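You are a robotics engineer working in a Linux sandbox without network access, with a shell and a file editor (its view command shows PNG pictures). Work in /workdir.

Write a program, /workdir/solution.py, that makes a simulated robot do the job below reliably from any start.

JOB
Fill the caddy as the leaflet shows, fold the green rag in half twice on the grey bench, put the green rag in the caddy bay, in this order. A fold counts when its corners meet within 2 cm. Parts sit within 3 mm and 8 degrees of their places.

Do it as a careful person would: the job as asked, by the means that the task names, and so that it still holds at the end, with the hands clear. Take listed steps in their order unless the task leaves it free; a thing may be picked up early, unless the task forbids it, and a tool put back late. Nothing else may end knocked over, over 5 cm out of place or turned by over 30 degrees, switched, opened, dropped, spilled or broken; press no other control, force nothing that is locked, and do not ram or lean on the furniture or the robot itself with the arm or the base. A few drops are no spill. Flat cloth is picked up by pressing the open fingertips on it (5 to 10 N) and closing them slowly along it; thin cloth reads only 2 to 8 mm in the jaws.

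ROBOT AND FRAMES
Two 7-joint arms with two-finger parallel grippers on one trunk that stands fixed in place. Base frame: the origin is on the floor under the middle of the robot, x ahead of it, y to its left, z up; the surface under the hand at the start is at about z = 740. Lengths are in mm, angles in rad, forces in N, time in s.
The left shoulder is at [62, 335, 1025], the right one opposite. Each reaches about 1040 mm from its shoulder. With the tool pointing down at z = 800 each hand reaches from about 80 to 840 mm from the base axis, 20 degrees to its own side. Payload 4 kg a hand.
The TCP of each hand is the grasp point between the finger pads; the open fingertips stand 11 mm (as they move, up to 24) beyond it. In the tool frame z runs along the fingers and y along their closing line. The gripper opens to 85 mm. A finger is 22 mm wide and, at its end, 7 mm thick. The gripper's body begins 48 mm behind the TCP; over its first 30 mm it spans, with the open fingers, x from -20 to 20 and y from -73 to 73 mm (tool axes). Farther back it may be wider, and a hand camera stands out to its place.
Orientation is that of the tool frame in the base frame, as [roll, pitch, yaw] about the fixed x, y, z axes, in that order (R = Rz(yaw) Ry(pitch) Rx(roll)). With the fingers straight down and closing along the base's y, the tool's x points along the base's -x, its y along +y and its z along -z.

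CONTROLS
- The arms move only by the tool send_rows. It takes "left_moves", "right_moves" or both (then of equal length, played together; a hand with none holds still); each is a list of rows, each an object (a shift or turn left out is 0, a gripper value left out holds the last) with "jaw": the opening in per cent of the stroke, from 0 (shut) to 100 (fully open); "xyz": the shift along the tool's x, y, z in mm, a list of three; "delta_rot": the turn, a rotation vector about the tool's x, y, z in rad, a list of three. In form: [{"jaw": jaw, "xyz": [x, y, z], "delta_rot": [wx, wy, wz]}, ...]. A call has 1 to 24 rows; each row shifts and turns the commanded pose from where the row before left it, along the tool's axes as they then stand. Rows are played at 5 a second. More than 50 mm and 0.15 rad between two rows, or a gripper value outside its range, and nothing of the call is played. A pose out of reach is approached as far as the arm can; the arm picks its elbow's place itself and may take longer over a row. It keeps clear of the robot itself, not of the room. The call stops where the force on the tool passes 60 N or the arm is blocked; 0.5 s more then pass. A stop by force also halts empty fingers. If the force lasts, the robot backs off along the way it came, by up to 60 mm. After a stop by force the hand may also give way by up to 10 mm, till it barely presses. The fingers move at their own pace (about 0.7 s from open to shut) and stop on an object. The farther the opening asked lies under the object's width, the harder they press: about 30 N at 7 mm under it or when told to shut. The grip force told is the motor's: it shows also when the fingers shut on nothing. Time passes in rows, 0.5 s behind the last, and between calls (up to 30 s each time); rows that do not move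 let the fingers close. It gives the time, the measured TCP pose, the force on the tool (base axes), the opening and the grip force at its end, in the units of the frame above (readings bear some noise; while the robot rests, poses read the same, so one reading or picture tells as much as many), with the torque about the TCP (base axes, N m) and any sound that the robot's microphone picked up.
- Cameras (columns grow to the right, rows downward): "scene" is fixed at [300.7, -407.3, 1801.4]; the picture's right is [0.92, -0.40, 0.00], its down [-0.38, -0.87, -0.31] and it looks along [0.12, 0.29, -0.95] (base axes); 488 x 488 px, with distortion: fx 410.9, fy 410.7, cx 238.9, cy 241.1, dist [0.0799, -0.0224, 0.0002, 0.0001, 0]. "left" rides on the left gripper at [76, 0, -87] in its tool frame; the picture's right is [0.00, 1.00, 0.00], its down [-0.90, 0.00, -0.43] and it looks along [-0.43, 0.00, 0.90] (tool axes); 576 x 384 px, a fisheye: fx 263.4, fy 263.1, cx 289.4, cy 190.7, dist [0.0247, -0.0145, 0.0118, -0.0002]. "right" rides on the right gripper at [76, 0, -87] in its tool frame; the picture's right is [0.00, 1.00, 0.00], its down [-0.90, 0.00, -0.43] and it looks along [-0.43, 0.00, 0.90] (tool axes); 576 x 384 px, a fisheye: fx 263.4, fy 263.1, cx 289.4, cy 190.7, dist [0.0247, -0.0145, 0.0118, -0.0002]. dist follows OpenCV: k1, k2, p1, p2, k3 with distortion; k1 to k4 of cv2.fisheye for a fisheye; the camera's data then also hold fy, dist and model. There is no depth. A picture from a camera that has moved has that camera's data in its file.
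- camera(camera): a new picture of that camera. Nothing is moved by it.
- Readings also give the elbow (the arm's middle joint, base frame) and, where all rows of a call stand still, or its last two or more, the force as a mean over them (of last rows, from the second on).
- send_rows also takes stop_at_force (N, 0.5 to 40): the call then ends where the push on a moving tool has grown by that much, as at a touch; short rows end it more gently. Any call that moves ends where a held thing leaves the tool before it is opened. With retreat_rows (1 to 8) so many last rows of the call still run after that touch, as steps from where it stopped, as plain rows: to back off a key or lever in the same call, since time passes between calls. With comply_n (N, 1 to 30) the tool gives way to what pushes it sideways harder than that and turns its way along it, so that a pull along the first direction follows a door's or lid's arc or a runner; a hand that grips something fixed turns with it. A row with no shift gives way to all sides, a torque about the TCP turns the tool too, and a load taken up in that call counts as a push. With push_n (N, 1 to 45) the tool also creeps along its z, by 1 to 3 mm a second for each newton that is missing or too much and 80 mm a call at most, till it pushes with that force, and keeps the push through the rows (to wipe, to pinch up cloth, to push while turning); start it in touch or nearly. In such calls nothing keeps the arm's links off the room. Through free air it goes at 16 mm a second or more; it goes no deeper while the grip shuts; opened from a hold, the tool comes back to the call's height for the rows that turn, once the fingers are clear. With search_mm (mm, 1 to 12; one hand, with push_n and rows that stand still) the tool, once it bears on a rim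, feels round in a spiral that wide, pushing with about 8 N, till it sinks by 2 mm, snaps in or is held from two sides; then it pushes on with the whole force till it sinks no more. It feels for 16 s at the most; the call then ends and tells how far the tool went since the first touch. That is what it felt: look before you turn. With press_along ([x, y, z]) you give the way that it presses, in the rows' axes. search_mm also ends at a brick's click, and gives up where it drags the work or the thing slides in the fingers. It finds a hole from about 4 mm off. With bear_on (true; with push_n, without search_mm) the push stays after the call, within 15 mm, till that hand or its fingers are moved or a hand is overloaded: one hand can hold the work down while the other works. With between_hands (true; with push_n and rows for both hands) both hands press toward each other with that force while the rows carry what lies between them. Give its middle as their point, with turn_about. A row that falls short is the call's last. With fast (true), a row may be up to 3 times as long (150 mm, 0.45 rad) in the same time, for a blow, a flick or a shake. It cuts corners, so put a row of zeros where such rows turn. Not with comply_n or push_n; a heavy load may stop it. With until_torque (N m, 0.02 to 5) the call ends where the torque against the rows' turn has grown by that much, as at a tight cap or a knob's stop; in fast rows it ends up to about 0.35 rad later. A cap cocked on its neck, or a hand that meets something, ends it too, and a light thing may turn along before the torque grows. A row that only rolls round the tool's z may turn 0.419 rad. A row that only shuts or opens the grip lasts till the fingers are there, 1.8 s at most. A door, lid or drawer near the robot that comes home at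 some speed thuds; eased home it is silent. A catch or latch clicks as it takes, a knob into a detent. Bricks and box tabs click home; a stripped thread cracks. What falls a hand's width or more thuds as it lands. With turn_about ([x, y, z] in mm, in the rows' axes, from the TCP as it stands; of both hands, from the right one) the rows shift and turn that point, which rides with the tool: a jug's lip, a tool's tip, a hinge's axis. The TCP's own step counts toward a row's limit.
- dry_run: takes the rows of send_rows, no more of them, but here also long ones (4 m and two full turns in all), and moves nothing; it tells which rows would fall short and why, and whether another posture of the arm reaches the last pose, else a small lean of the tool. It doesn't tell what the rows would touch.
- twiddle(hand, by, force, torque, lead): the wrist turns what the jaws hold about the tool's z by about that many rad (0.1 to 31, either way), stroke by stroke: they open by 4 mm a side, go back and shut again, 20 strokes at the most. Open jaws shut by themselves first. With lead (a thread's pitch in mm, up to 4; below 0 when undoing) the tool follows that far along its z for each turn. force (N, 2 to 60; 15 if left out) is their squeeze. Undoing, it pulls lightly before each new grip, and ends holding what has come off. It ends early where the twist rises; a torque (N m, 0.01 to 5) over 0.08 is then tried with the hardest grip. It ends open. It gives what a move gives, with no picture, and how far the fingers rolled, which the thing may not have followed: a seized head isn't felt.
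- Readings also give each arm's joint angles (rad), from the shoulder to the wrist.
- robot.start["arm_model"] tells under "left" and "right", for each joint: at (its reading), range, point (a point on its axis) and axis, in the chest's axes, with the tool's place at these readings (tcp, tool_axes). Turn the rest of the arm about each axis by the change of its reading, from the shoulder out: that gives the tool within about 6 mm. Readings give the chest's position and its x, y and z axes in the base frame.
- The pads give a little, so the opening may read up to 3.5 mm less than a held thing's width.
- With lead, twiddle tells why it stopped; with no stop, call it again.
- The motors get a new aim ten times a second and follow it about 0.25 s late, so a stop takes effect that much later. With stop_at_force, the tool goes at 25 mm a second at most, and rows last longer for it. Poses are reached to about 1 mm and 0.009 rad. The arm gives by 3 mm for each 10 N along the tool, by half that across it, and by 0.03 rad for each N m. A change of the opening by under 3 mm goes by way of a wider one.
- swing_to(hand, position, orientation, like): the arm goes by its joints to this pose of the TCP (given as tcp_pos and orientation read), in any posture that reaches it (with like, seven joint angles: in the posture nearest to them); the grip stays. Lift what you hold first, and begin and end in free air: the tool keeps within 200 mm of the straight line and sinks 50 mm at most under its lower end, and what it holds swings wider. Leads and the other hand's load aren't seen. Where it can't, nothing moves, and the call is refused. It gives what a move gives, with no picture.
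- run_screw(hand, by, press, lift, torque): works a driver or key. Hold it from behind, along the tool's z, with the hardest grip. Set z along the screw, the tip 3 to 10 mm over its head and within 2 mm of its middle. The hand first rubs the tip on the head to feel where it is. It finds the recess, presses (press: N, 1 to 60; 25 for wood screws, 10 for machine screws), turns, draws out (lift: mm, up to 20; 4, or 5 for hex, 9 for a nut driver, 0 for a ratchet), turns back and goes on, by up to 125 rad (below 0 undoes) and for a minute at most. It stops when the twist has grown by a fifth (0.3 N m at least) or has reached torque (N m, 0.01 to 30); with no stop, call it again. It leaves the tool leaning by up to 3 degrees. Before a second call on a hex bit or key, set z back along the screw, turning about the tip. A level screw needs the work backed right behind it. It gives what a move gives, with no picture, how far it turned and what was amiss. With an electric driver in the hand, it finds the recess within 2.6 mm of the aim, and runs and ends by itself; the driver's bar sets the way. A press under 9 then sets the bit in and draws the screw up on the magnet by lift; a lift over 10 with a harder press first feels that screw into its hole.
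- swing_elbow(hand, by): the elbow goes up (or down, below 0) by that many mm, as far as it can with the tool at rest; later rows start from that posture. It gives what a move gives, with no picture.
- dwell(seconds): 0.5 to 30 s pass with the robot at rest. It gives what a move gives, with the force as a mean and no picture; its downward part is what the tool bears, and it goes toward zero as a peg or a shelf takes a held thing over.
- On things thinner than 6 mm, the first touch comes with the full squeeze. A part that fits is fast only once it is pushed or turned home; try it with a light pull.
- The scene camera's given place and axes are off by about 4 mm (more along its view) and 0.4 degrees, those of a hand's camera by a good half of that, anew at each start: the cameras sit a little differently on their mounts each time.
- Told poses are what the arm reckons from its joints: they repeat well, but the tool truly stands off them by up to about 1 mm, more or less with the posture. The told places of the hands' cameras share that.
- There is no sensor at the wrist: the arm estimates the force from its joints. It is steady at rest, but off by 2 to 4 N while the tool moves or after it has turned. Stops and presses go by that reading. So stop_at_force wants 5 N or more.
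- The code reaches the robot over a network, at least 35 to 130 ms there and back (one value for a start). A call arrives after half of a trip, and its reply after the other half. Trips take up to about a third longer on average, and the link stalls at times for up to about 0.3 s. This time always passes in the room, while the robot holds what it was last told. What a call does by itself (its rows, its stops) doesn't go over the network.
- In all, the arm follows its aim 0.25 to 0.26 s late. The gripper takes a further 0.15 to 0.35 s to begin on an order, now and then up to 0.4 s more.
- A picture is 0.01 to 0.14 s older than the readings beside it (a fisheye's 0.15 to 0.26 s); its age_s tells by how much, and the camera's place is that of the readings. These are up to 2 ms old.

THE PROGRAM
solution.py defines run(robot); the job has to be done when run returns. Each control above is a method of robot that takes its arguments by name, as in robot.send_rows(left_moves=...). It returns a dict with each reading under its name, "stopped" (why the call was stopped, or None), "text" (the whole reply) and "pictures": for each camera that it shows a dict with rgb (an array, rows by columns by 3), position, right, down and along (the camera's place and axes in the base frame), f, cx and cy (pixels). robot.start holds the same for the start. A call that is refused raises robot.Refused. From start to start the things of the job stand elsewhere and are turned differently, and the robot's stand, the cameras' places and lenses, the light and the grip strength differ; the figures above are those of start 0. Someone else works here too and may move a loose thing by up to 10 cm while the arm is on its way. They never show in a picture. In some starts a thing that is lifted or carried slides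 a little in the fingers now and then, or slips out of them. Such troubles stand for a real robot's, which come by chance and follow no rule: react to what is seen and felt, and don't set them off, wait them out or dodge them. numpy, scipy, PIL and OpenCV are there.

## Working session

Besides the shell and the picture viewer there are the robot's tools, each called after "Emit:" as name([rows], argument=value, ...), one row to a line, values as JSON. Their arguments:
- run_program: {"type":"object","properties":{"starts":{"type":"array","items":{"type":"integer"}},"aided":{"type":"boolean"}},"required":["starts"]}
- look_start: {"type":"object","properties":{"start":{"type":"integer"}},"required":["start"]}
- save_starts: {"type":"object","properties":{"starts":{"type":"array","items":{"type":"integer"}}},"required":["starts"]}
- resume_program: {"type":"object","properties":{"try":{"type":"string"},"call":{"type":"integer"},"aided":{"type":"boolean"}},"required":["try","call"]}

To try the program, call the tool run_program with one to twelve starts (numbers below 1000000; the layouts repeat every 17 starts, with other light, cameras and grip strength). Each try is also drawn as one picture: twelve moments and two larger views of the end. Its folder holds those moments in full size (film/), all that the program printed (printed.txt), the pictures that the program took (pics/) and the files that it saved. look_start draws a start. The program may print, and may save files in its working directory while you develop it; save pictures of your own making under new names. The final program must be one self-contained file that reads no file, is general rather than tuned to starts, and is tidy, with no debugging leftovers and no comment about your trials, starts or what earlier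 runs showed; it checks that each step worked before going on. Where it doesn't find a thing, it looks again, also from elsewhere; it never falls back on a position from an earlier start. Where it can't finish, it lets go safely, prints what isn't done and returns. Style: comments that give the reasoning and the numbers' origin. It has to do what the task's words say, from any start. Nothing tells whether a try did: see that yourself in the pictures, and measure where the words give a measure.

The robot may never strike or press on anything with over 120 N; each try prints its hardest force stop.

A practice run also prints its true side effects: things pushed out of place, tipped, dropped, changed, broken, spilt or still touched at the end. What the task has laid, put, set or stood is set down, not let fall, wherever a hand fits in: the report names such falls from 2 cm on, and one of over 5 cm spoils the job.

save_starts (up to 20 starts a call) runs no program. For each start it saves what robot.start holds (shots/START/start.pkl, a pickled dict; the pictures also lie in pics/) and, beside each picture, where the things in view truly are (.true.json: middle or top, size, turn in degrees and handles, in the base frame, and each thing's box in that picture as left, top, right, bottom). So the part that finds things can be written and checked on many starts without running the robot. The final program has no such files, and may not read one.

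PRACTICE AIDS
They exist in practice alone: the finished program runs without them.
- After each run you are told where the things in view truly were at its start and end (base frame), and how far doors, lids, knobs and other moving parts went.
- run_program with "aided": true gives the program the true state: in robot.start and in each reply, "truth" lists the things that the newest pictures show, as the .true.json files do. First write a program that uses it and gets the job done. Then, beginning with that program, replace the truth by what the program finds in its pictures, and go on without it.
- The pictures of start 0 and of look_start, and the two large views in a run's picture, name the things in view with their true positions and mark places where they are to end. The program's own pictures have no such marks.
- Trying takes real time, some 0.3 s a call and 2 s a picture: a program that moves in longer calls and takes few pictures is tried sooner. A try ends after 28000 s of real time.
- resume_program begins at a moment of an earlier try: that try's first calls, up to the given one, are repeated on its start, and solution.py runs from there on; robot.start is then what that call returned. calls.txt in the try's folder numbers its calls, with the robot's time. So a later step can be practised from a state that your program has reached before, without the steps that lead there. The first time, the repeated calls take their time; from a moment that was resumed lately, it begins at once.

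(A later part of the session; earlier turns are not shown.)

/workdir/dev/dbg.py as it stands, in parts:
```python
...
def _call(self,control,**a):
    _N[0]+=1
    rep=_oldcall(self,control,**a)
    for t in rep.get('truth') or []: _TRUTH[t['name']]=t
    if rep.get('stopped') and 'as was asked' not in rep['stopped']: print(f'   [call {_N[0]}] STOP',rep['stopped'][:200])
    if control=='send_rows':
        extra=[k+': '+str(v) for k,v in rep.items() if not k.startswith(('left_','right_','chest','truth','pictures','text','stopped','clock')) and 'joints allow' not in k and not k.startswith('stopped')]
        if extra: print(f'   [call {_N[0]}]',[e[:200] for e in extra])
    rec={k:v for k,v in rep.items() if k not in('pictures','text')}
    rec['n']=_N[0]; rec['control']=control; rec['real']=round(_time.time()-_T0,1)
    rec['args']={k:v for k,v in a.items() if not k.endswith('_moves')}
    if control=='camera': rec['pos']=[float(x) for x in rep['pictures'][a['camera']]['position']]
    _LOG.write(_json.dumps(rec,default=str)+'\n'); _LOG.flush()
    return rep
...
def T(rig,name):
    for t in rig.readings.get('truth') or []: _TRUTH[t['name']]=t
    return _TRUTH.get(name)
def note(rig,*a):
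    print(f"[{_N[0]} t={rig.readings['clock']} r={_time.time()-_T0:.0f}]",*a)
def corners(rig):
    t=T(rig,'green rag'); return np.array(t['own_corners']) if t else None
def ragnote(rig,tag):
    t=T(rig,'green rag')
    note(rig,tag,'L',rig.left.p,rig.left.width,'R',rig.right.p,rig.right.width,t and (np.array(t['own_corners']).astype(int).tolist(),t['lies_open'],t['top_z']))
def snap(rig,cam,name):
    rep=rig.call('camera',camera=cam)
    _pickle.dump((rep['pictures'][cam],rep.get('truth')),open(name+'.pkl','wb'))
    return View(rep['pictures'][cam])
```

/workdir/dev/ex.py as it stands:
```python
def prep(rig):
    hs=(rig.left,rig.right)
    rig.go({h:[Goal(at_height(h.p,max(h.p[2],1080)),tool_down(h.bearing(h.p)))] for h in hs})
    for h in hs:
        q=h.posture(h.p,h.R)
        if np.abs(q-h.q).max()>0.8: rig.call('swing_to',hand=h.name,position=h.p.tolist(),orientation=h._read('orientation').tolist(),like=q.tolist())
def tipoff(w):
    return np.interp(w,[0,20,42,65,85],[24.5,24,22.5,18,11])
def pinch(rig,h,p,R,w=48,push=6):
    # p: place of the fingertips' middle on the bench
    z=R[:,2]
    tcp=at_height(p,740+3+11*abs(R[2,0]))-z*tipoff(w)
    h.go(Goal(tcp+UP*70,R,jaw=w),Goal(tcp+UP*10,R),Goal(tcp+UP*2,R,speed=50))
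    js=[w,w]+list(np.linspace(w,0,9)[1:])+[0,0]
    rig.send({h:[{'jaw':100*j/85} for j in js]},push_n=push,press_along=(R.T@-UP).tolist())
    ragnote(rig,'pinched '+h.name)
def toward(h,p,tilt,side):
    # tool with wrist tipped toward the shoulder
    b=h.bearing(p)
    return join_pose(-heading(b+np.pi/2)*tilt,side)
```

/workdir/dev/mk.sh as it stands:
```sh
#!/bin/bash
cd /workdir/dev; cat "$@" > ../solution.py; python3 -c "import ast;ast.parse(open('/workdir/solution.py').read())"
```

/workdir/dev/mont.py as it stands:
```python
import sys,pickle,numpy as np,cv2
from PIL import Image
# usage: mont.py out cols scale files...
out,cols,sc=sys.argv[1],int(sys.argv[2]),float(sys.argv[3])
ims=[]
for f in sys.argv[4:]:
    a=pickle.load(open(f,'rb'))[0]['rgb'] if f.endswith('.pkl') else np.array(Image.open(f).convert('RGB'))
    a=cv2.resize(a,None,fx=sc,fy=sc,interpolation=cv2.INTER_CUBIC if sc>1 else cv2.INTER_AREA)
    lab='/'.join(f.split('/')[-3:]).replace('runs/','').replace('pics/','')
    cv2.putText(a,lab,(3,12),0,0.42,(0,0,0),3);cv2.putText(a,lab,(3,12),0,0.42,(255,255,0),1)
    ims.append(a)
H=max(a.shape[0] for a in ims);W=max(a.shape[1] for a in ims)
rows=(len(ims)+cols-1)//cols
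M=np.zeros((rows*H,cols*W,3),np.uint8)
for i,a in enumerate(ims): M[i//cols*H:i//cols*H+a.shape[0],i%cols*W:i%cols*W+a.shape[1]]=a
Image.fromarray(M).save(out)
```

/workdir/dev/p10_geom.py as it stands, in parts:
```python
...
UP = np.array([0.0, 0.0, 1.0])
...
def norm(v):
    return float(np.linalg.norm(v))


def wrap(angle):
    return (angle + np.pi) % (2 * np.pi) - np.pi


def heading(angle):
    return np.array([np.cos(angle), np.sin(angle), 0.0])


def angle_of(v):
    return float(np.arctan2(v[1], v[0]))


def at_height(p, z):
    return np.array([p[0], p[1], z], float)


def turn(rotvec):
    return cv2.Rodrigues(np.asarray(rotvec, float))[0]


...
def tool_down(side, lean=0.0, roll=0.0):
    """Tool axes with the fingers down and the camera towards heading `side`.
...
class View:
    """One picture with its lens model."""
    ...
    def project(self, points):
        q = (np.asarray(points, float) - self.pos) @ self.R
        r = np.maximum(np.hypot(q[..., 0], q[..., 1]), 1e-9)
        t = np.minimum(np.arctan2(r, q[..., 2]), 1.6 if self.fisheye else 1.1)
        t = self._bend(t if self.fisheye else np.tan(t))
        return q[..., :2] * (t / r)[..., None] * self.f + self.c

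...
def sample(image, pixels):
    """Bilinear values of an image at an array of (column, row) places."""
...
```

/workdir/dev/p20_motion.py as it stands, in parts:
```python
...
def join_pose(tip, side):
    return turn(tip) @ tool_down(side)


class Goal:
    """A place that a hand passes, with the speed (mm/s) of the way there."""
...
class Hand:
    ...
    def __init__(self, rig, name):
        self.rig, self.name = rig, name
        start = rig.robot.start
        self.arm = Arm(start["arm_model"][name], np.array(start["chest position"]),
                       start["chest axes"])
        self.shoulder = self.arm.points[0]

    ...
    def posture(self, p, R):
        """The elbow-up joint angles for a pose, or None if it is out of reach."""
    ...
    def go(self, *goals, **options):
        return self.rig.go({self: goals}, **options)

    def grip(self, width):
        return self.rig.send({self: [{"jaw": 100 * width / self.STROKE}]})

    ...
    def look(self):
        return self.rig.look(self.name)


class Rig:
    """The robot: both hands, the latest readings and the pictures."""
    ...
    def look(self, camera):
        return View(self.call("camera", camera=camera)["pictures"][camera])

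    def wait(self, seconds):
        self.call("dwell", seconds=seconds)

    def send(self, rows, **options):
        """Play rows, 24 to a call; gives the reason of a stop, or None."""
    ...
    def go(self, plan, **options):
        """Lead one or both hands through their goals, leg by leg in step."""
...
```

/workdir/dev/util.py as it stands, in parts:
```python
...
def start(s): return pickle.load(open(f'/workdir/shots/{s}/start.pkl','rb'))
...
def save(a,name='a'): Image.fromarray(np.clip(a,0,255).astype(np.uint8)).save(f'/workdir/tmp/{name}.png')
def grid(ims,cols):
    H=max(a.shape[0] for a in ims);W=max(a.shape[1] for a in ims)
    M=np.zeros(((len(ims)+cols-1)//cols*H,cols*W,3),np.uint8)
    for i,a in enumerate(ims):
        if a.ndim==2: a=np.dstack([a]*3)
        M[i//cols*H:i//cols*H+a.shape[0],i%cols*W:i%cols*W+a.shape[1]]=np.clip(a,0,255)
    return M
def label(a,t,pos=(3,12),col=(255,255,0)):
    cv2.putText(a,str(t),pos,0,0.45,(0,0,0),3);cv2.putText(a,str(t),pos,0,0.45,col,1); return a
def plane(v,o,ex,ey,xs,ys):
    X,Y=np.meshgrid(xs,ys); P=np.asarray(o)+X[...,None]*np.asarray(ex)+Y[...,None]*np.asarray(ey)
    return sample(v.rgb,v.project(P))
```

View /workdir/tmp/a.png

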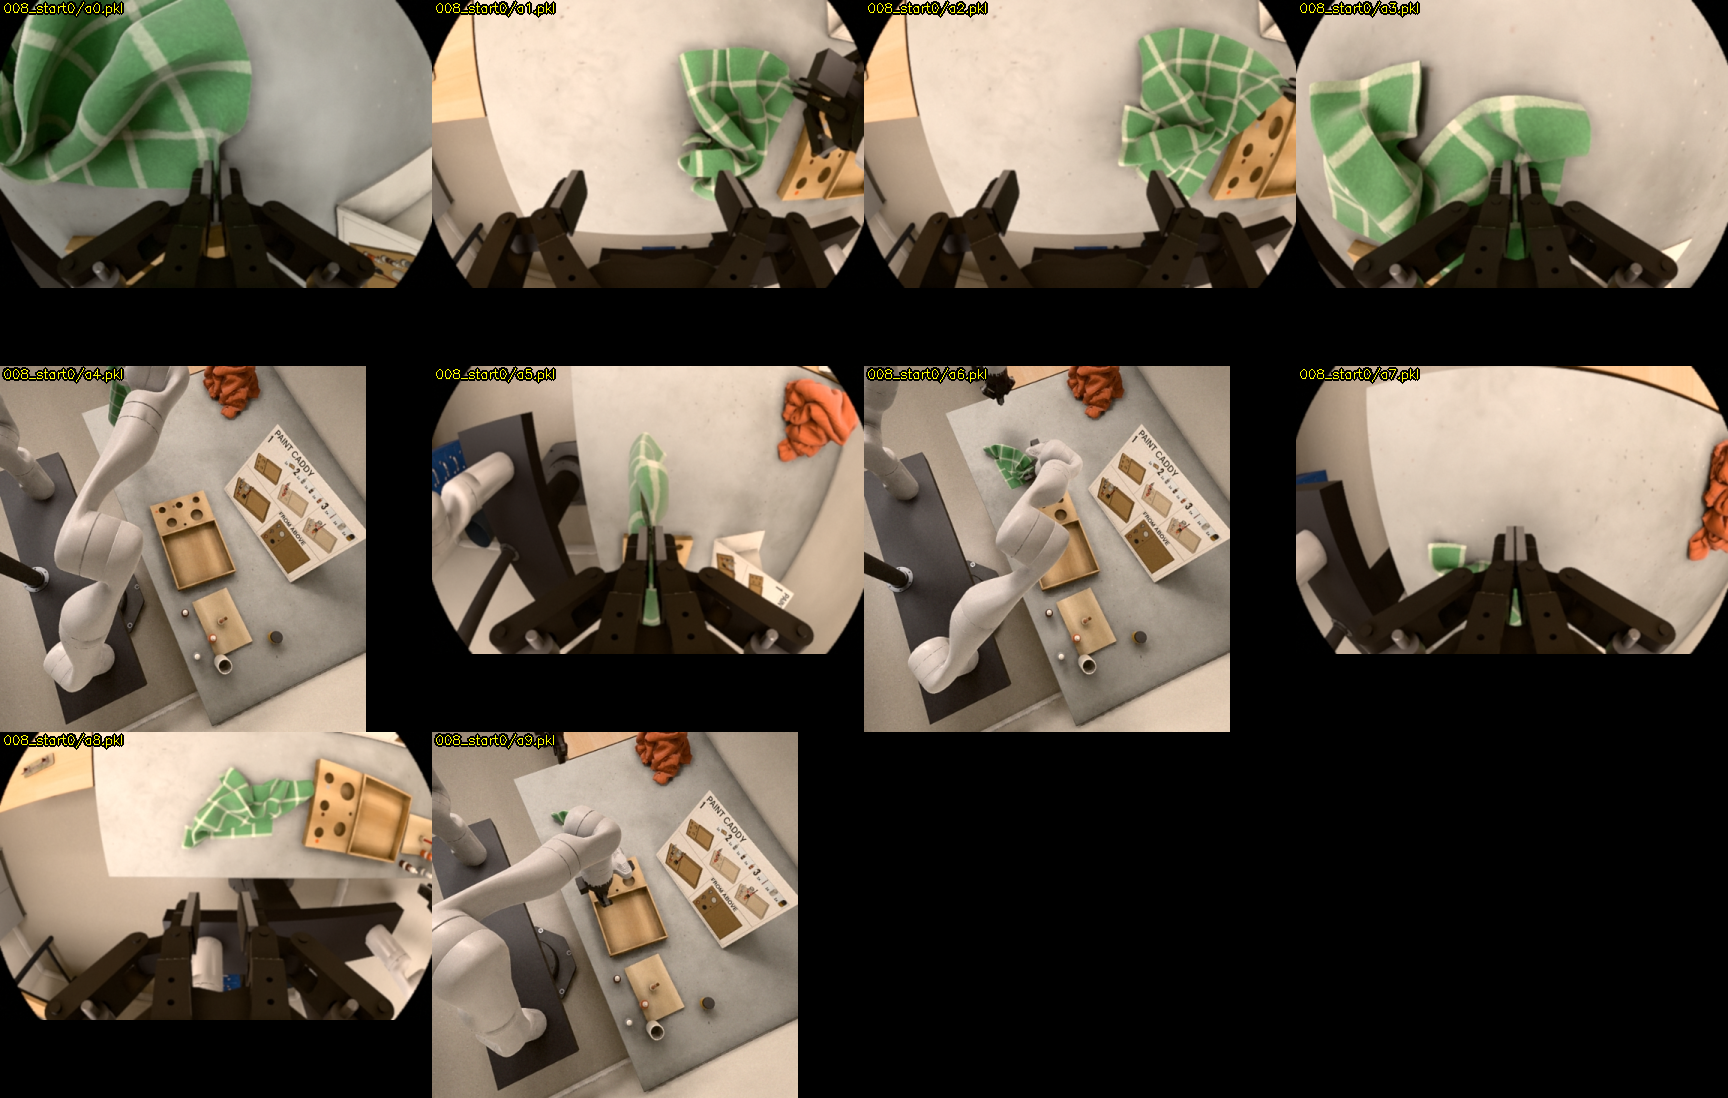

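```bash
cd /workdir; cat >> dev/ex.py <<'E'
def cornerframe(v,c,r=35):
    xs=np.arange(-60,61,1.0); X,Y=np.meshgrid(xs,xs)
    P=np.dstack([X+c[0],Y+c[1],X*0+741]); im=sample(v.rgb,v.project(P)).astype(float)
    m=(im[...,1]>im[...,0]*1.12)&(np.hypot(X,Y)<r)
    return np.arctan2(Y[m].mean(),X[m].mean())
def both(rig,*pairs,**kw):
    return rig.go({rig.left:[p[0] for p in pairs],rig.right:[p[1] for p in pairs]},**kw)
def tipgoal(p,R,speed=150,jaw=None): return Goal(np.array(p,float)-24*R[:,2],R,speed=speed,jaw=jaw)
E
cat > dev/e4.py <<'E'
def run(robot):
    robot.start.setdefault('arm_model',ARM)
    rig=Rig(robot); L,R=rig.left,rig.right
    L.go(Goal([400,280,1000],tool_down(0))); v=snap(rig,'left','a0'); c=corners(rig)
    d0,d1=cornerframe(v,c[0]),cornerframe(v,c[1]); note(rig,np.degrees([d0,d1]))
    L.go(Goal([450,420,900],tool_down(np.pi/2)))
    R.go(Goal([420,150,900],tool_down(np.pi/2)))
    def sidefor(d):
        s=d+np.pi/2; return np.pi/2+wrap(2*(s-np.pi/2))/2
    pinch(rig,L,c[0]+heading(d0)*22,tool_down(sidefor(d0)),50); c=corners(rig)
    pinch(rig,R,c[1]+heading(d1)*22,tool_down(sidefor(d1)),50); snap(rig,'right','a1'); snap(rig,'left','a2')
    RL=tool_down(np.pi/2); RR=join_pose(np.array([1.,0,0])*0.5,np.pi/2)
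    def two(x,z,gap,yc=320,speed=150):
        return tipgoal([x,yc+gap/2,z],RL,speed),tipgoal([x,yc-gap/2,z],RR,speed)
    both(rig,two(430,850,200,280),two(430,1080,210)); ragnote(rig,'up'); rig.wait(0.5)
    f0=L.force[1]-R.force[1]; gap=210
    while gap<290:
        gap+=6; both(rig,two(430,1080,gap)); f=L.force[1]-R.force[1]-f0; note(rig,gap,f)
        if f<-8: break
    gap-=8
    both(rig,two(400,1050,gap)); ragnote(rig,'hang')
    both(rig,two(370,1030,gap)); rig.wait(1)
    both(rig,two(420,980,gap),two(520,860,gap),two(620,780,gap),two(670,752,gap),two(690,748,gap)); ragnote(rig,'laid'); snap(rig,'scene','a6'); snap(rig,'left','a7')
    rig.send({L:[{'jaw':50}],R:[{'jaw':50}]})
    both(rig,two(690,850,gap))
    rig.go({L:[Goal([500,320,1050],tool_down(0))],R:[Goal([400,-100,1000],tool_down(0))]}); ragnote(rig,'flat'); snap(rig,'left','a8'); snap(rig,'scene','a9')
E
python3 - <<'E'
import pickle
d=pickle.load(open('/workdir/shots/0/start.pkl','rb'))
open('/workdir/dev/arm.py','w').write('ARM='+repr(d['arm_model'])+'\n')
E
dev/mk.sh p10_geom.py p20_motion.py dbg.py arm.py ex.py e4.py; tail -4 runs/008_start0/calls.txt
```

```text
32 55.6 s send_rows
33 60.0 s send_rows
34 60.0 s camera
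35 60.1 s camera
```

Emit:
resume_program(try="008_start0", call=33, aided=true)

```text
start 0: the program ran to its end; ended at 106 s after 24 calls; force stops 0; side effects: none; picture: runs/009_start0/film.png
truly, at the start (base frame, mm): paint caddy middle [492.0, -81.0, 757.0], turned -95.0 degrees; orange dropper bottle middle [410.0, -421.0, 787.0], turned -20.0 degrees; brown dropper bottle middle [363.0, -315.0, 779.0], turned 171.0 degrees; grey dropper bottle middle [343.0, -450.0, 779.0], turned -26.0 degrees; yellow pigment jar middle [598.0, -497.0, 761.0], turned -53.0 degrees; white rinsing cup middle [408.0, -501.0, 772.0], turned 14.0 degrees; red stippling brush middle [460.0, -385.0, 818.0], turned -90.0 degrees; green rag middle [520.0, 229.0, 759.0], its own corners [[514.0, 293.0, 763.0], [443.0, 257.0, 745.0], [611.0, 113.0, 741.0], [623.0, 260.0, 741.0]], 35% lying open; grey bench top [725.0, -20.0, 740.0], turned -90.0 degrees; caddy bay top [487.0, -143.0, 746.0], turned -95.0 degrees; bottle board middle [465.0, -385.0, 753.0], turned -90.0 degrees; paint caddy leaflet middle [811.0, -142.0, 873.0], turned -83.0 degrees
truly, at the end (base frame, mm): paint caddy middle [492.0, -81.0, 757.0], turned -95.0 degrees; orange dropper bottle middle [410.0, -421.0, 787.0], turned -20.0 degrees; brown dropper bottle middle [363.0, -315.0, 779.0], turned 171.0 degrees; grey dropper bottle middle [343.0, -450.0, 779.0], turned -26.0 degrees; yellow pigment jar middle [598.0, -497.0, 761.0], turned -53.0 degrees; white rinsing cup middle [408.0, -501.0, 772.0], turned 14.0 degrees; red stippling brush middle [460.0, -385.0, 818.0], turned -90.0 degrees; green rag middle [637.0, 371.0, 750.0], its own corners [[694.0, 468.0, 741.0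], [668.0, 245.0, 743.0], [476.0, 292.0, 741.0], [581.0, 414.0, 777.0]], 47% lying open; grey bench top [725.0, -20.0, 740.0], turned -90.0 degrees; caddy bay top [487.0, -143.0, 746.0], turned -95.0 degrees; bottle board middle [465.0, -385.0, 753.0], turned -90.0 degrees; paint caddy leaflet middle [811.0, -142.0, 873.0], turned -83.0 degrees
```

```bash
cd /workdir; sed -i "s/and not k.startswith('stopped')\]/and not k.startswith('stop')]/" dev/dbg.py; d=$(ls -d runs/* | tail -1); grep -v "so far" $d/out.txt; python3 dev/mont.py tmp/a.png 4 0.75 $d/a*.pkl
```

```text
[2 t=61.1 r=124] [-130.1   39.8]
[6 t=75.7 r=154] pinched left L [427.4 357.4 767. ] 3.6 R [419.3 150.  900.5] 25.3 ([[442, 347, 747], [415, 186, 741], [549, 83, 741], [555, 303, 743]], 0.34, 792.0)
[8 t=83.4 r=179] pinched right L [427.5 357.4 766.9] 3.6 R [431.2 201.6 766.5] 2.1 ([[442, 347, 747], [431, 202, 741], [546, 84, 741], [539, 298, 742]], 0.32, 793.0)
[11 t=87.2 r=196] up L [ 431.1  421.3 1101.4] 3.6 R [ 429.4  207.6 1097. ] 2.1 ([[432, 403, 1082], [429, 222, 1075], [457, 317, 824], [444, 395, 925]], 0.16, 1125.0)
[13 t=89.1 r=201] 216 -14.899999999999999
[14 t=90.1 r=204] hang L [ 400.2  423.8 1073.4] 3.6 R [ 399.9  205.1 1072.5] 2.1 ([[401, 405, 1053], [399, 220, 1050], [391, 307, 801], [403, 395, 898]], 0.12, 1097.0)
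[17 t=97.0 r=228] laid L [691.4 421.3 773.3] 3.6 R [687.7 200.4 772.4] 2.1 ([[692, 402, 753], [687, 215, 750], [472, 295, 741], [593, 423, 794]], 0.47, 797.0)
[22 t=106.0 r=245] flat L [ 499.4  319.5 1049.8] 42.4 R [ 400.3  -99.9 1000.5] 42.8 ([[694, 468, 741], [668, 245, 743], [476, 292, 741], [581, 414, 777]], 0.47, 786.0)
```

View /workdir/tmp/a.png

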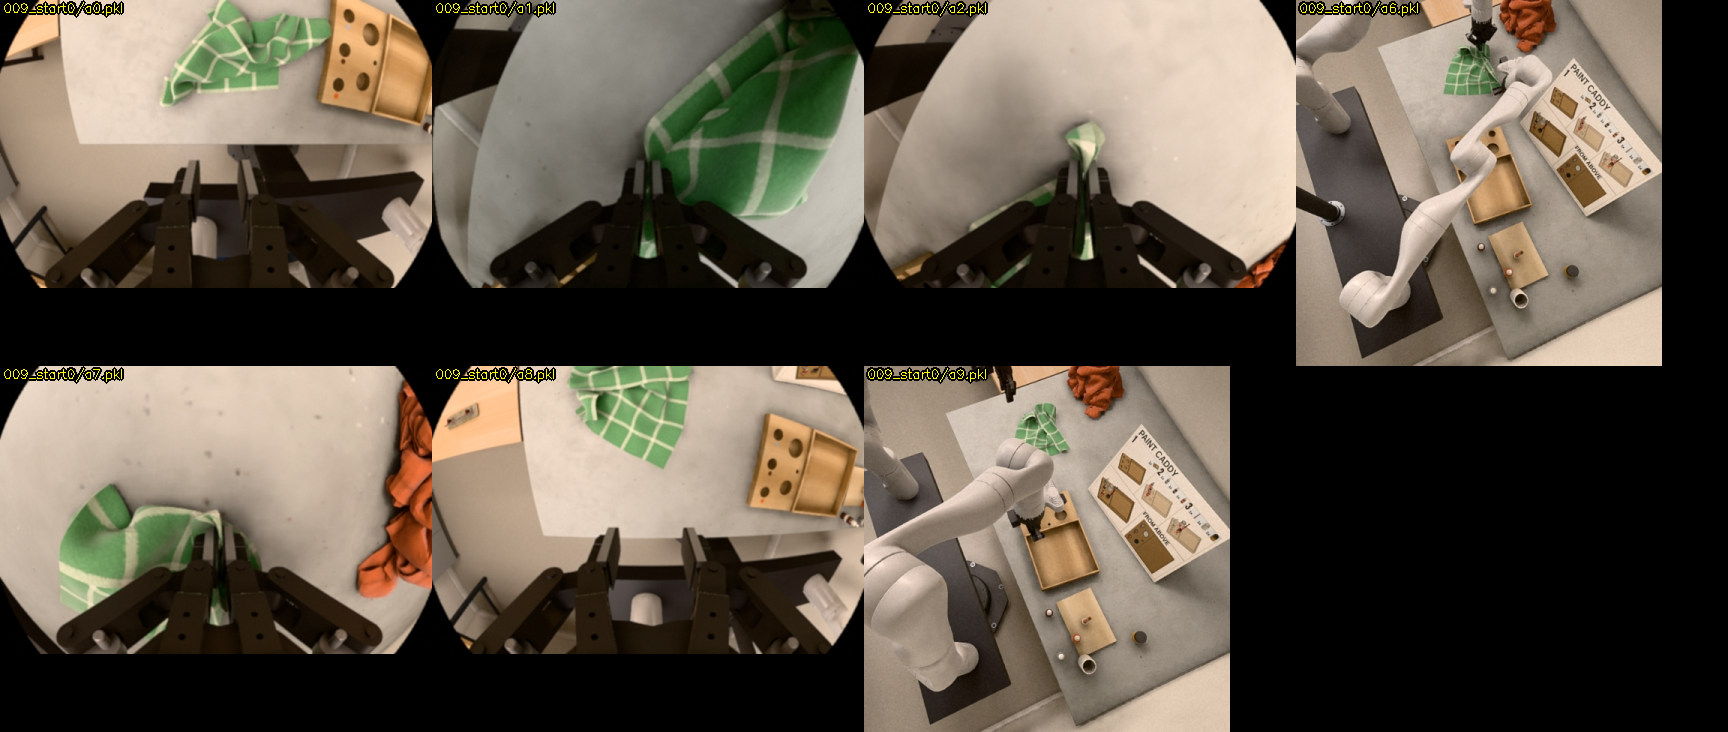

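```bash
cd /workdir; cat > dev/e5.py <<'E'
def run(robot):
    rig=Rig(robot); L,R=rig.left,rig.right
    prep(rig)
    R.go(Goal([400,-300,1080],tool_down(0)))
    t=T(rig,'green rag'); c=corners(rig); m=np.array(t['centre'])
    i=int(np.argmax([norm((p-m)[:2])-(p[2]-741)*3+(p[1]-m[1])*0.5 for p in c]))
    d=angle_of(m-c[i]); side=wrap(2*(d+np.pi/2))/2
    pinch(rig,L,c[i]+heading(d)*22,tool_down(side),50)
    L.go(Goal(L.p+UP*150),Goal([450,300,1280],tool_down(0))); ragnote(rig,f'hang {i}')
    for k in range(10):
        rig.wait(0.5); note(rig,(corners(rig)-L.p).astype(int).tolist())
    Rh=np.column_stack([UP,np.cross([0,1,0],UP),[0,1,0]])@turn([0,0.2,0])
    Rh=join_pose(np.array([1.,0,0])*np.radians(100),np.pi/2)
    note(rig,Rh,R.posture(np.array([450,50,1080.]),Rh))
    R.go(Goal([450,50,1080],Rh)); note(rig,R.q,R.p)
    for k in range(-3,4):
        L.go(Goal([450,300,1280],tool_down(k*np.pi/4))); rig.wait(1.5); snap(rig,'right',f'h{k+3}'); note(rig,(corners(rig)-L.p).astype(int).tolist())
E
dev/mk.sh p10_geom.py p20_motion.py dbg.py ex.py e5.py
```

```text
(no output)
```

Emit:
run_program(starts=[0,1,7], aided=true)

```text
start 0: the program ran to its end; ended at 66 s after 37 calls; force stops 0; side effects: paint rag is still touched; picture: runs/010_start0/film.png
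truly, at the start (base frame, mm): paint caddy middle [492.0, -81.0, 757.0], turned -95.0 degrees; orange dropper bottle middle [410.0, -421.0, 787.0], turned -20.0 degrees; brown dropper bottle middle [363.0, -315.0, 779.0], turned 171.0 degrees; grey dropper bottle middle [343.0, -450.0, 779.0], turned -26.0 degrees; yellow pigment jar middle [598.0, -497.0, 761.0], turned -53.0 degrees; white rinsing cup middle [408.0, -501.0, 772.0], turned 14.0 degrees; red stippling brush middle [460.0, -385.0, 818.0], turned -90.0 degrees; green rag middle [520.0, 229.0, 759.0], its own corners [[514.0, 293.0, 763.0], [443.0, 257.0, 745.0], [611.0, 113.0, 741.0], [623.0, 260.0, 741.0]], 35% lying open; grey bench top [725.0, -20.0, 740.0], turned -90.0 degrees; caddy bay top [487.0, -143.0, 746.0], turned -95.0 degrees; bottle board middle [465.0, -385.0, 753.0], turned -90.0 degrees; paint caddy leaflet middle [811.0, -142.0, 873.0], turned -83.0 degrees
truly, at the end (base frame, mm): paint caddy middle [492.0, -81.0, 757.0], turned -95.0 degrees; orange dropper bottle middle [410.0, -421.0, 787.0], turned -20.0 degrees; brown dropper bottle middle [363.0, -315.0, 779.0], turned 171.0 degrees; grey dropper bottle middle [343.0, -450.0, 779.0], turned -26.0 degrees; yellow pigment jar middle [598.0, -497.0, 761.0], turned -53.0 degrees; white rinsing cup middle [408.0, -501.0, 772.0], turned 14.0 degrees; red stippling brush middle [460.0, -385.0, 818.0], turned -90.0 degrees; green rag middle [455.0, 296.0, 1129.0], its own corners [[454.0, 223.0, 1026.0], [441.0, 304.0, 948.0], [412.0, 324.0, 1097.0], [447.0, 295.0, 1252.0]], 13% lying open; grey bench top [725.0, -20.0, 740.0], turned -90.0 degrees; caddy bay top [487.0, -143.0, 746.0], turned -95.0 degrees

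start 1: the program ran to its end; ended at 60 s after 38 calls; force stops 0; side effects: paint rag is still touched; picture: runs/010_start1/film.png
truly, at the start (base frame, mm): paint caddy middle [553.0, -85.0, 757.0], turned 72.0 degrees; orange dropper bottle middle [379.0, -378.0, 779.0], turned -81.0 degrees; brown dropper bottle middle [452.0, -418.0, 787.0], turned -132.0 degrees; grey dropper bottle middle [611.0, -415.0, 779.0], turned 62.0 degrees; yellow pigment jar middle [672.0, -418.0, 761.0], turned -35.0 degrees; white rinsing cup middle [604.0, -330.0, 768.0], turned 23.0 degrees; red stippling brush middle [487.0, -417.0, 818.0], turned -97.0 degrees; green rag middle [531.0, 202.0, 760.0], its own corners [[538.0, 252.0, 741.0], [454.0, 192.0, 741.0], [600.0, 253.0, 761.0], [632.0, 218.0, 741.0]], 21% lying open; grey bench top [775.0, -70.0, 740.0], turned -90.0 degrees; caddy bay top [572.0, -26.0, 746.0], turned 72.0 degrees; bottle board middle [492.0, -418.0, 753.0], turned -97.0 degrees; paint caddy leaflet middle [873.0, -187.0, 873.0], turned -80.0 degrees
truly, at the end (base frame, mm): paint caddy middle [553.0, -85.0, 757.0], turned 72.0 degrees; orange dropper bottle middle [379.0, -378.0, 779.0], turned -81.0 degrees; brown dropper bottle middle [452.0, -418.0, 787.0], turned -132.0 degrees; grey dropper bottle middle [611.0, -415.0, 779.0], turned 62.0 degrees; yellow pigment jar middle [672.0, -418.0, 761.0], turned -35.0 degrees; white rinsing cup middle [604.0, -330.0, 768.0], turned 23.0 degrees; red stippling brush middle [487.0, -417.0, 818.0], turned -97.0 degrees; green rag middle [459.0, 304.0, 1146.0], its own corners [[415.0, 242.0, 991.0], [492.0, 322.0, 1021.0], [458.0, 267.0, 1272.0], [435.0, 291.0, 1235.0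]], 10% lying open; grey bench top [775.0, -70.0, 740.0], turned -90.0 degrees; caddy bay top [572.0, -26.0, 746.0], turned 72.0 degrees

start 7: the program ran to its end; ended at 67 s after 37 calls; force stops 0; side effects: paint rag is still touched; picture: runs/010_start7/film.png
truly, at the start (base frame, mm): paint caddy middle [503.0, -161.0, 757.0], turned 74.0 degrees; orange dropper bottle middle [356.0, -534.0, 779.0], turned 50.0 degrees; brown dropper bottle middle [344.0, -604.0, 779.0], turned 17.0 degrees; grey dropper bottle middle [403.0, -435.0, 779.0], turned -105.0 degrees; yellow pigment jar middle [446.0, -609.0, 761.0], turned 75.0 degrees; white rinsing cup middle [340.0, -421.0, 768.0], turned -22.0 degrees; red stippling brush middle [507.0, -474.0, 818.0], turned -86.0 degrees; green rag middle [503.0, 131.0, 761.0], its own corners [[513.0, 172.0, 741.0], [409.0, 126.0, 749.0], [466.0, 164.0, 791.0], [602.0, 200.0, 742.0]], 22% lying open; grey bench top [725.0, -120.0, 740.0], turned -90.0 degrees; caddy bay top [520.0, -102.0, 746.0], turned 74.0 degrees; bottle board middle [512.0, -474.0, 753.0], turned -86.0 degrees
truly, at the end (base frame, mm): paint caddy middle [503.0, -161.0, 757.0], turned 74.0 degrees; orange dropper bottle middle [356.0, -534.0, 779.0], turned 50.0 degrees; brown dropper bottle middle [344.0, -604.0, 779.0], turned 17.0 degrees; grey dropper bottle middle [403.0, -435.0, 779.0], turned -105.0 degrees; yellow pigment jar middle [446.0, -609.0, 761.0], turned 75.0 degrees; white rinsing cup middle [340.0, -421.0, 768.0], turned -22.0 degrees; red stippling brush middle [507.0, -474.0, 818.0], turned -86.0 degrees; green rag middle [449.0, 300.0, 1077.0], its own corners [[414.0, 256.0, 995.0],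 [429.0, 306.0, 885.0], [503.0, 320.0, 1034.0], [444.0, 278.0, 1266.0]], 15% lying open; grey bench top [725.0, -120.0, 740.0], turned -90.0 degrees; caddy bay top [520.0, -102.0, 746.0], turned 74.0 degrees
```

```bash
cd /workdir; D=$(ls -d runs/* | tail -3); cat runs/*10_start0/out.txt; for d in $D; do grep -E "pinched|hang" $d/out.txt | cut -c1-90; tail -1 $d/out.txt; done; python3 - <<'E'
import sys; sys.path.insert(0,'/workdir/dev')
from util import *
ims=[]
for d in sorted(glob.glob('/workdir/runs/010*')):
    for k in range(7):
        ims.append(pickle.load(open(f'{d}/h{k}.pkl','rb'))[0]['rgb'][:,170:410])
save(grid(ims,7))
E
```

```text
[4 t=18.8 r=21] pinched left L [603.5 254.1 767. ] 3.6 R [ 400.6 -299.5 1079.8] 85.1 ([[510, 303, 763], [442, 257, 743], [611, 100, 741], [603, 259, 741]], 0.35, 806.0)
   [call 5] ['left hand out of reach, approached as far as the arm can: row 15 (row 15: joint 6 at its end (1 is at the shoulder); short by 11.0 mm and 0.035 rad)']
[5 t=22.5 r=31] hang 3 L [ 452.7  296.6 1266.5] 3.6 R [ 400.7 -299.5 1079.8] 85.1 ([[373, 296, 1015], [454, 308, 939], [477, 329, 1081], [448, 298, 1239]], 0.13, 1263.0)
[6 t=23.6 r=32] [[-77, 0, -252], [5, 20, -327], [45, 30, -186], [-5, 0, -27]]
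[7 t=24.7 r=34] [[-75, -4, -252], [7, 18, -327], [36, 32, -186], [-5, 0, -27]]
[8 t=25.8 r=36] [[-76, -8, -252], [5, 15, -327], [28, 31, -186], [-5, 0, -27]]
[9 t=26.9 r=38] [[-76, -9, -252], [5, 15, -327], [27, 31, -186], [-5, 0, -27]]
[10 t=28.0 r=40] [[-76, -8, -252], [5, 16, -327], [29, 31, -186], [-5, 0, -27]]
[11 t=29.1 r=42] [[-77, -6, -252], [4, 16, -327], [30, 32, -186], [-5, 0, -27]]
[12 t=30.1 r=44] [[-77, -7, -252], [4, 14, -327], [27, 32, -186], [-5, 0, -27]]
[13 t=31.2 r=46] [[-76, -9, -252], [5, 13, -327], [23, 32, -185], [-5, 0, -27]]
[14 t=32.3 r=47] [[-76, -8, -252], [5, 13, -327], [24, 32, -185], [-5, 0, -27]]
[15 t=33.4 r=49] [[-76, -7, -252], [5, 15, -327], [28, 31, -186], [-5, 0, -27]]
[15 t=33.4 r=49] [[ 0.   1.   0. ]
 [-0.2  0.   1. ]
 [ 1.  -0.   0.2]] [ 0.2  0.8  0.   2.  -1.8  1.7  2.8]
[16 t=37.8 r=57] [ 0.   0.8 -0.2  2.  -1.7  1.5  2.9] [ 449.8   49.9 1080.5]
   [call 17] ['left hand out of reach, approached as far as the arm can: row 9 (row 9: joint 6 at its end (1 is at the shoulder); short by 2.0 mm and 0.122 rad)']
[19 t=42.2 r=67] [[-45, 61, -252], [22, 7, -326], [45, -16, -186], [-1, 3, -27]]
   [call 20] ['left hand out of reach, approached as far as the arm can: row 3 (row 3: joint 6 at its end (1 is at the shoulder); short by 3.0 mm and 0.122 rad)']
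[22 t=45.6 r=75] [[-32, 70, -252], [24, 5, -326], [43, -22, -184], [0, 3, -27]]
   [call 23] ['left hand out of reach, approached as far as the arm can: row 3 (row 3: joint 6 at its end (1 is at the shoulder); short by 2.0 mm and 0.122 rad)']
[25 t=49.1 r=85] [[-45, 59, -253], [21, 6, -327], [47, -17, -185], [0, 3, -28]]
   [call 26] ['left hand out of reach, approached as far as the arm can: row 5 (row 5: joint 6 at its end (1 is at the shoulder); short by 2.0 mm and 0.122 rad)']
[28 t=53.0 r=93] [[-66, 32, -253], [15, 11, -327], [47, 9, -184], [-2, 2, -27]]
   [call 29] ['left hand out of reach, approached as far as the arm can: row 6 (row 6: joint 6 at its end (1 is at the shoulder); short by 3.0 mm and 0.122 rad)']
[31 t=57.1 r=101] [[-73, -15, -253], [6, 11, -329], [32, 35, -184], [-3, 0, -28]]
   [call 32] ['left hand out of reach, approached as far as the arm can: row 7 (row 7: joint 6 at its end (1 is at the shoulder); short by 2.0 mm and 0.122 rad)']
[34 t=61.3 r=109] [[-47, -60, -253], [-2, 9, -330], [-5, 44, -182], [-3, -3, -28]]
   [call 35] ['left hand out of reach, approached as far as the arm can: row 7 (row 7: joint 6 at its end (1 is at the shoulder); short by 2.0 mm and 0.122 rad)']
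[37 t=65.4 r=118] [[7, -79, -253], [-5, 2, -331], [-34, 22, -182], [0, -6, -27]]
[4 t=18.8 r=21] pinched left L [603.5 254.1 767. ] 3.6 R [ 400.6 -299.5 1079.8] 85.1 ([[51
[5 t=22.5 r=31] hang 3 L [ 452.7  296.6 1266.5] 3.6 R [ 400.7 -299.5 1079.8] 85.1 ([[373, 
[37 t=65.4 r=118] [[7, -79, -253], [-5, 2, -331], [-34, 22, -182], [0, -6, -27]]
[5 t=14.6 r=15] pinched left L [611.4 213.1 770.3] 10.4 R [ 399.9 -299.4 1080.2] 85.2 ([[5
[6 t=18.6 r=27] hang 3 L [ 457.3  296.2 1263.5] 8.4 R [ 400.  -299.3 1080.2] 85.2 ([[411, 
[38 t=60.1 r=120] [[-31, -59, -289], [45, 20, -259], [11, -34, -8], [-11, -10, -45]]
[4 t=19.2 r=23] pinched left L [584.5 187.5 766.6] 7.6 R [ 400.5 -300.1 1081.4] 85.3 ([[51
[5 t=23.3 r=32] hang 3 L [ 455.1  296.4 1263. ] 2.4 R [ 400.6 -300.1 1081.4] 85.3 ([[406, 
[37 t=66.6 r=111] [[-33, -45, -286], [-19, 4, -396], [56, 17, -247], [-3, -23, -15]]
```

View /workdir/tmp/a.png

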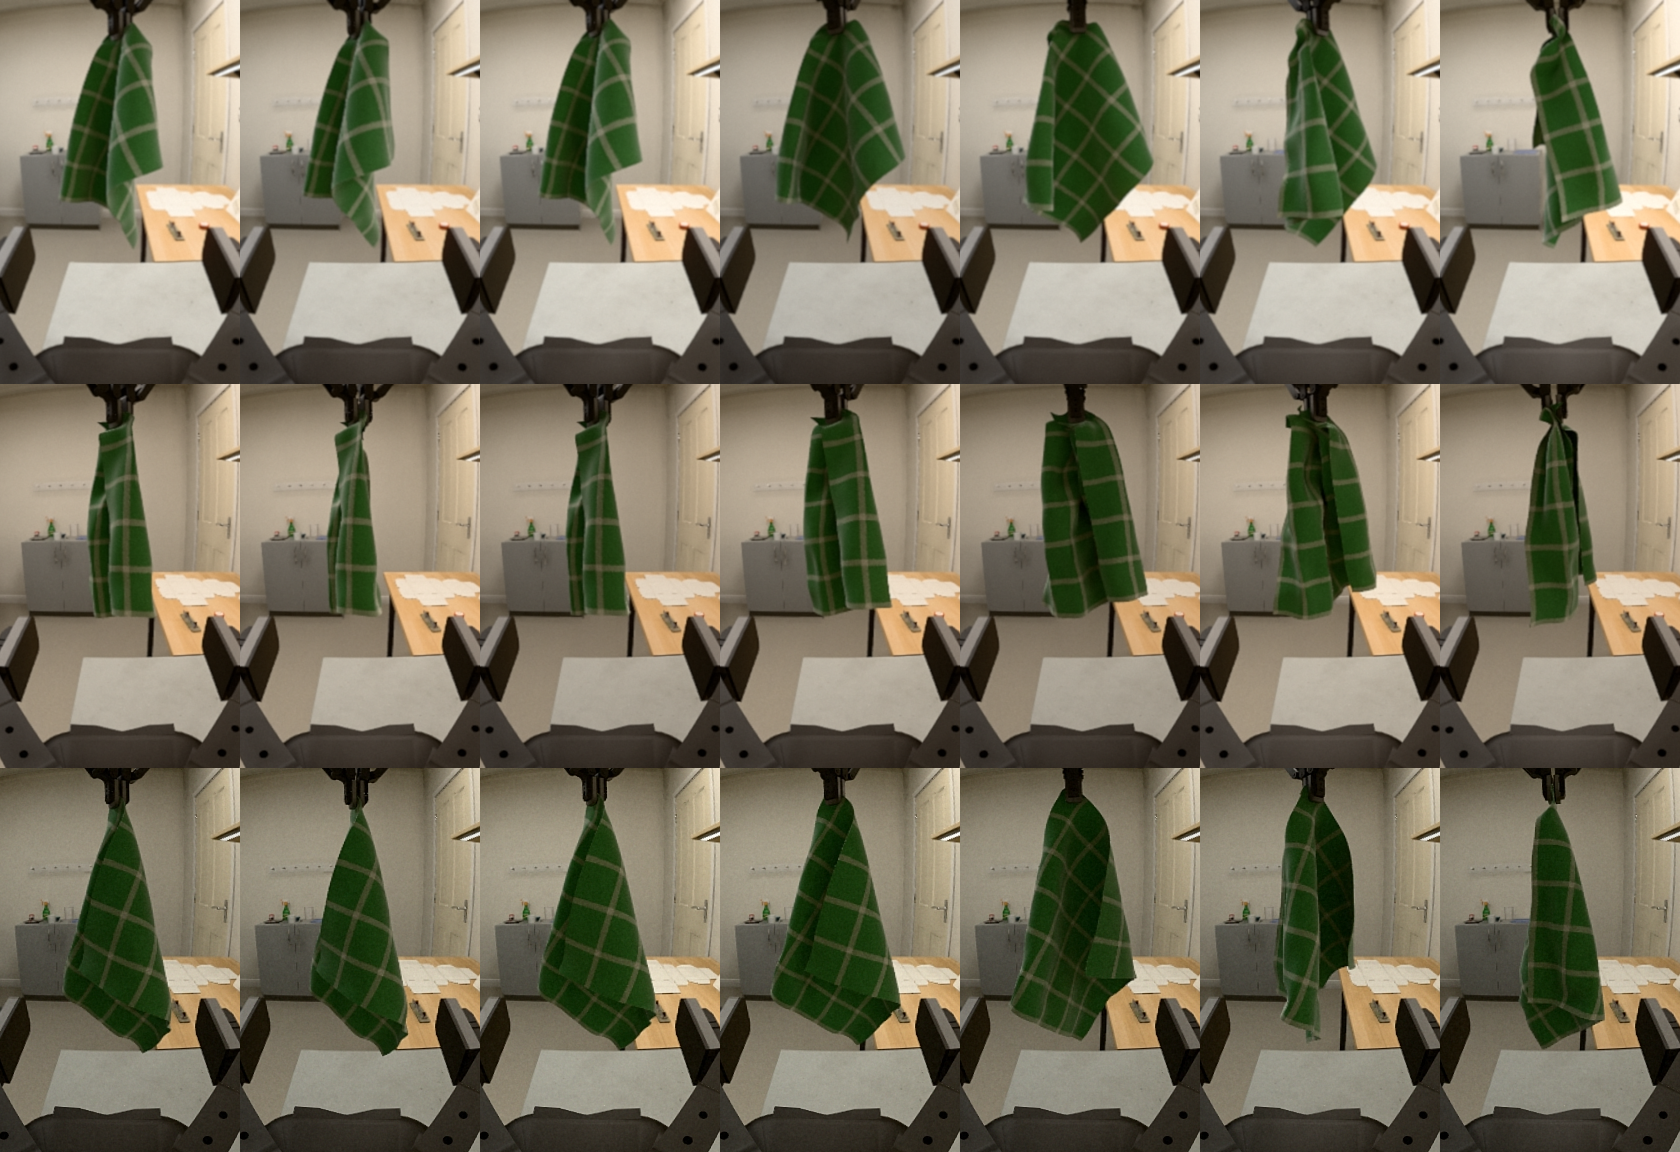

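```bash
cd /workdir; python3 - <<'E'
import sys; sys.path.insert(0,'/workdir/dev')
from util import *
ims=[]
for s,d in [(0,'005_start0'),(4,'005_start4'),(9,'005_start9'),(12,'005_start12'),(16,'005_start16'),(2,None),(3,None),(13,None)]:
    if d: v=View(pickle.load(open(f'runs/{d}/left1.pkl','rb'))[0]); 
    else: v=View(start(s)['pictures']['left'])
    xs=np.arange(700,-200,-2.1); ys=np.arange(1150,150,-2.1)
    im=plane(v,[0,0,740],[0,1,0],[1,0,0],xs,ys).copy()
    for y in range(-200,701,100):
        i=int(np.argmin(abs(xs-y))); im[:,i]=im[:,i]*0.6; label(im,y,(i-10,12))
    for x in range(200,1151,100):
        i=int(np.argmin(abs(ys-x))); im[i]=im[i]*0.6; label(im,x,(0,i+4))
    label(im,s,(30,30),(255,0,0)); ims.append(im)
save(grid(ims,4))
E
```

```text
(no output)
```

View /workdir/tmp/a.png

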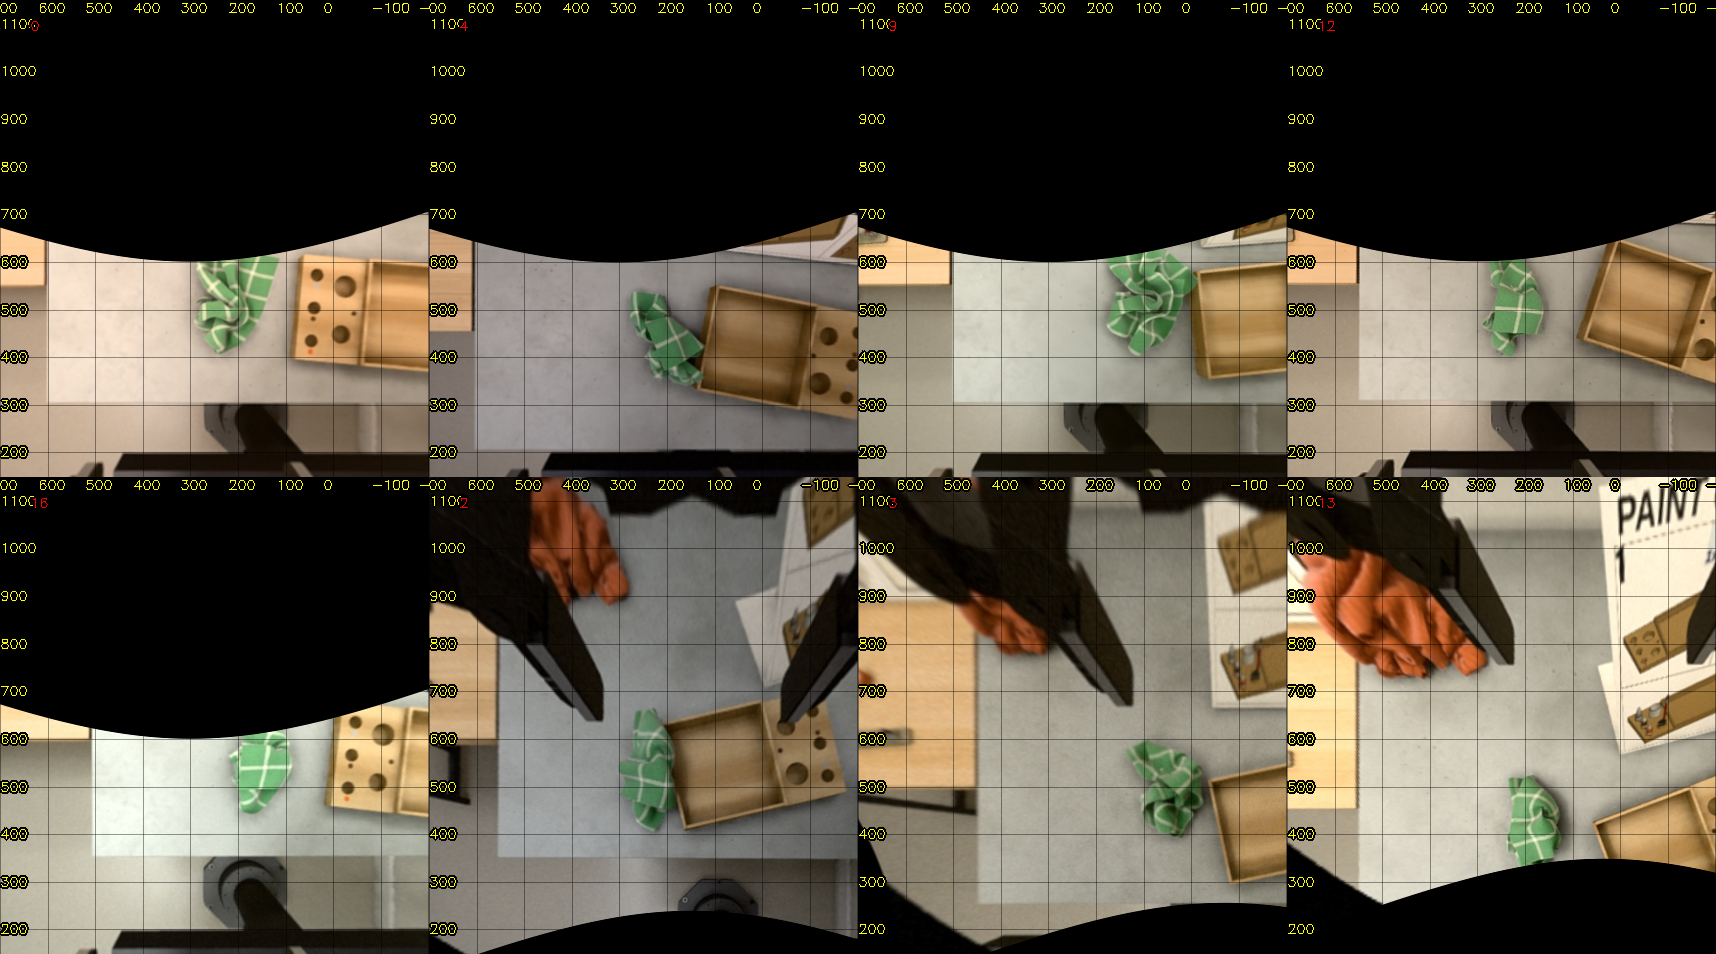

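```bash
cd /workdir; cat >> dev/ex.py <<'E'
BENCH={0:(725,-20),1:(775,-70),2:(775,-70),3:(675,-170),4:(625,-20),5:(775,-170),6:(775,-70),7:(725,-120),8:(775,-120),9:(725,-120),10:(675,-220),11:(775,-120),12:(725,-70),13:(625,-70),14:(775,-170),15:(775,-70),16:(775,-120)}
def area(rig):
    b=T(rig,'grey bench')
    if b is None:
        rig.left.go(Goal([450,250,1100],tool_down(0))); rig.left.look(); rig.wait(0.5); b=T(rig,'grey bench')
    c=T(rig,'paint caddy'); a=np.radians(c['yaw'])
    ymax=c['centre'][1]+165*abs(np.sin(a))+105*abs(np.cos(a))
    top=b['top'] if b else [725,-120]
    return top[0]-415,ymax,top[1]+620
E
cat > dev/e6.py <<'E'
def run(robot):
    rig=Rig(robot); L,R=rig.left,rig.right
    prep(rig)
    R.go(Goal([400,-300,1080],tool_down(0)))
    F,y0,y1=area(rig); yc=(y0+y1)/2; note(rig,F,y0,y1)
    t=T(rig,'green rag'); m=np.array(t['centre'])
    pinch(rig,L,m+np.array([30,10,0]),tool_down(np.pi/2),50)
    def lay(side,xend=F+40,n=400):
        tip=np.array([0,-1.,0])
        Ra=join_pose(tip*0.7,side)
        L.go(tipgoal([xend+n,yc,745+n+30],Ra,220)); rig.wait(1.5); ragnote(rig,'hang')
        L.go(tipgoal([xend+n,yc,745+n-10],Ra),tipgoal([xend+n*0.75,yc,745+n*0.65],Ra),tipgoal([xend+n*0.45,yc,745+n*0.3],Ra),tipgoal([xend+n*0.2,yc,745+n*0.1],Ra),tipgoal([xend,yc,752],Ra))
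    def view(name):
        R.go(Goal([F+170,yc-150,1090],join_pose(np.array([1.,-1,0])*0.5,0.6))); snap(rig,'right',name); ragnote(rig,name); R.go(Goal([400,-100,1090],tool_down(0.5)))
    L.go(Goal(L.p+UP*200))
    lay(0.); L.grip(50); L.go(Goal(L.p+UP*100),Goal([F+250,yc,1050],tool_down(0))); v=snap(rig,'left','v0')
    c=corners(rig); i=int(np.argmax(c[:,0])); d=cornerframe(v,c[i]); p=c[i]+heading(d)*20
    s=wrap(2*(d+np.pi/2))/2
    Rp=tool_down(s)
    if L.posture(at_height(p,765),Rp) is None: Rp=tool_down(np.pi)@turn([0,-0.4,0]); Rp=join_pose(np.array([0,-0.4,0]),0)
    pinch(rig,L,p,Rp,48)
    for k,side in enumerate([-2.2,-0.75,0.75,2.2]):
        L.go(Goal([F+200,yc,1150],tool_down(side)))
        lay(side); view(f'v{k+1}')
E
dev/mk.sh p10_geom.py p20_motion.py dbg.py ex.py e6.py
```

```text
(no output)
```

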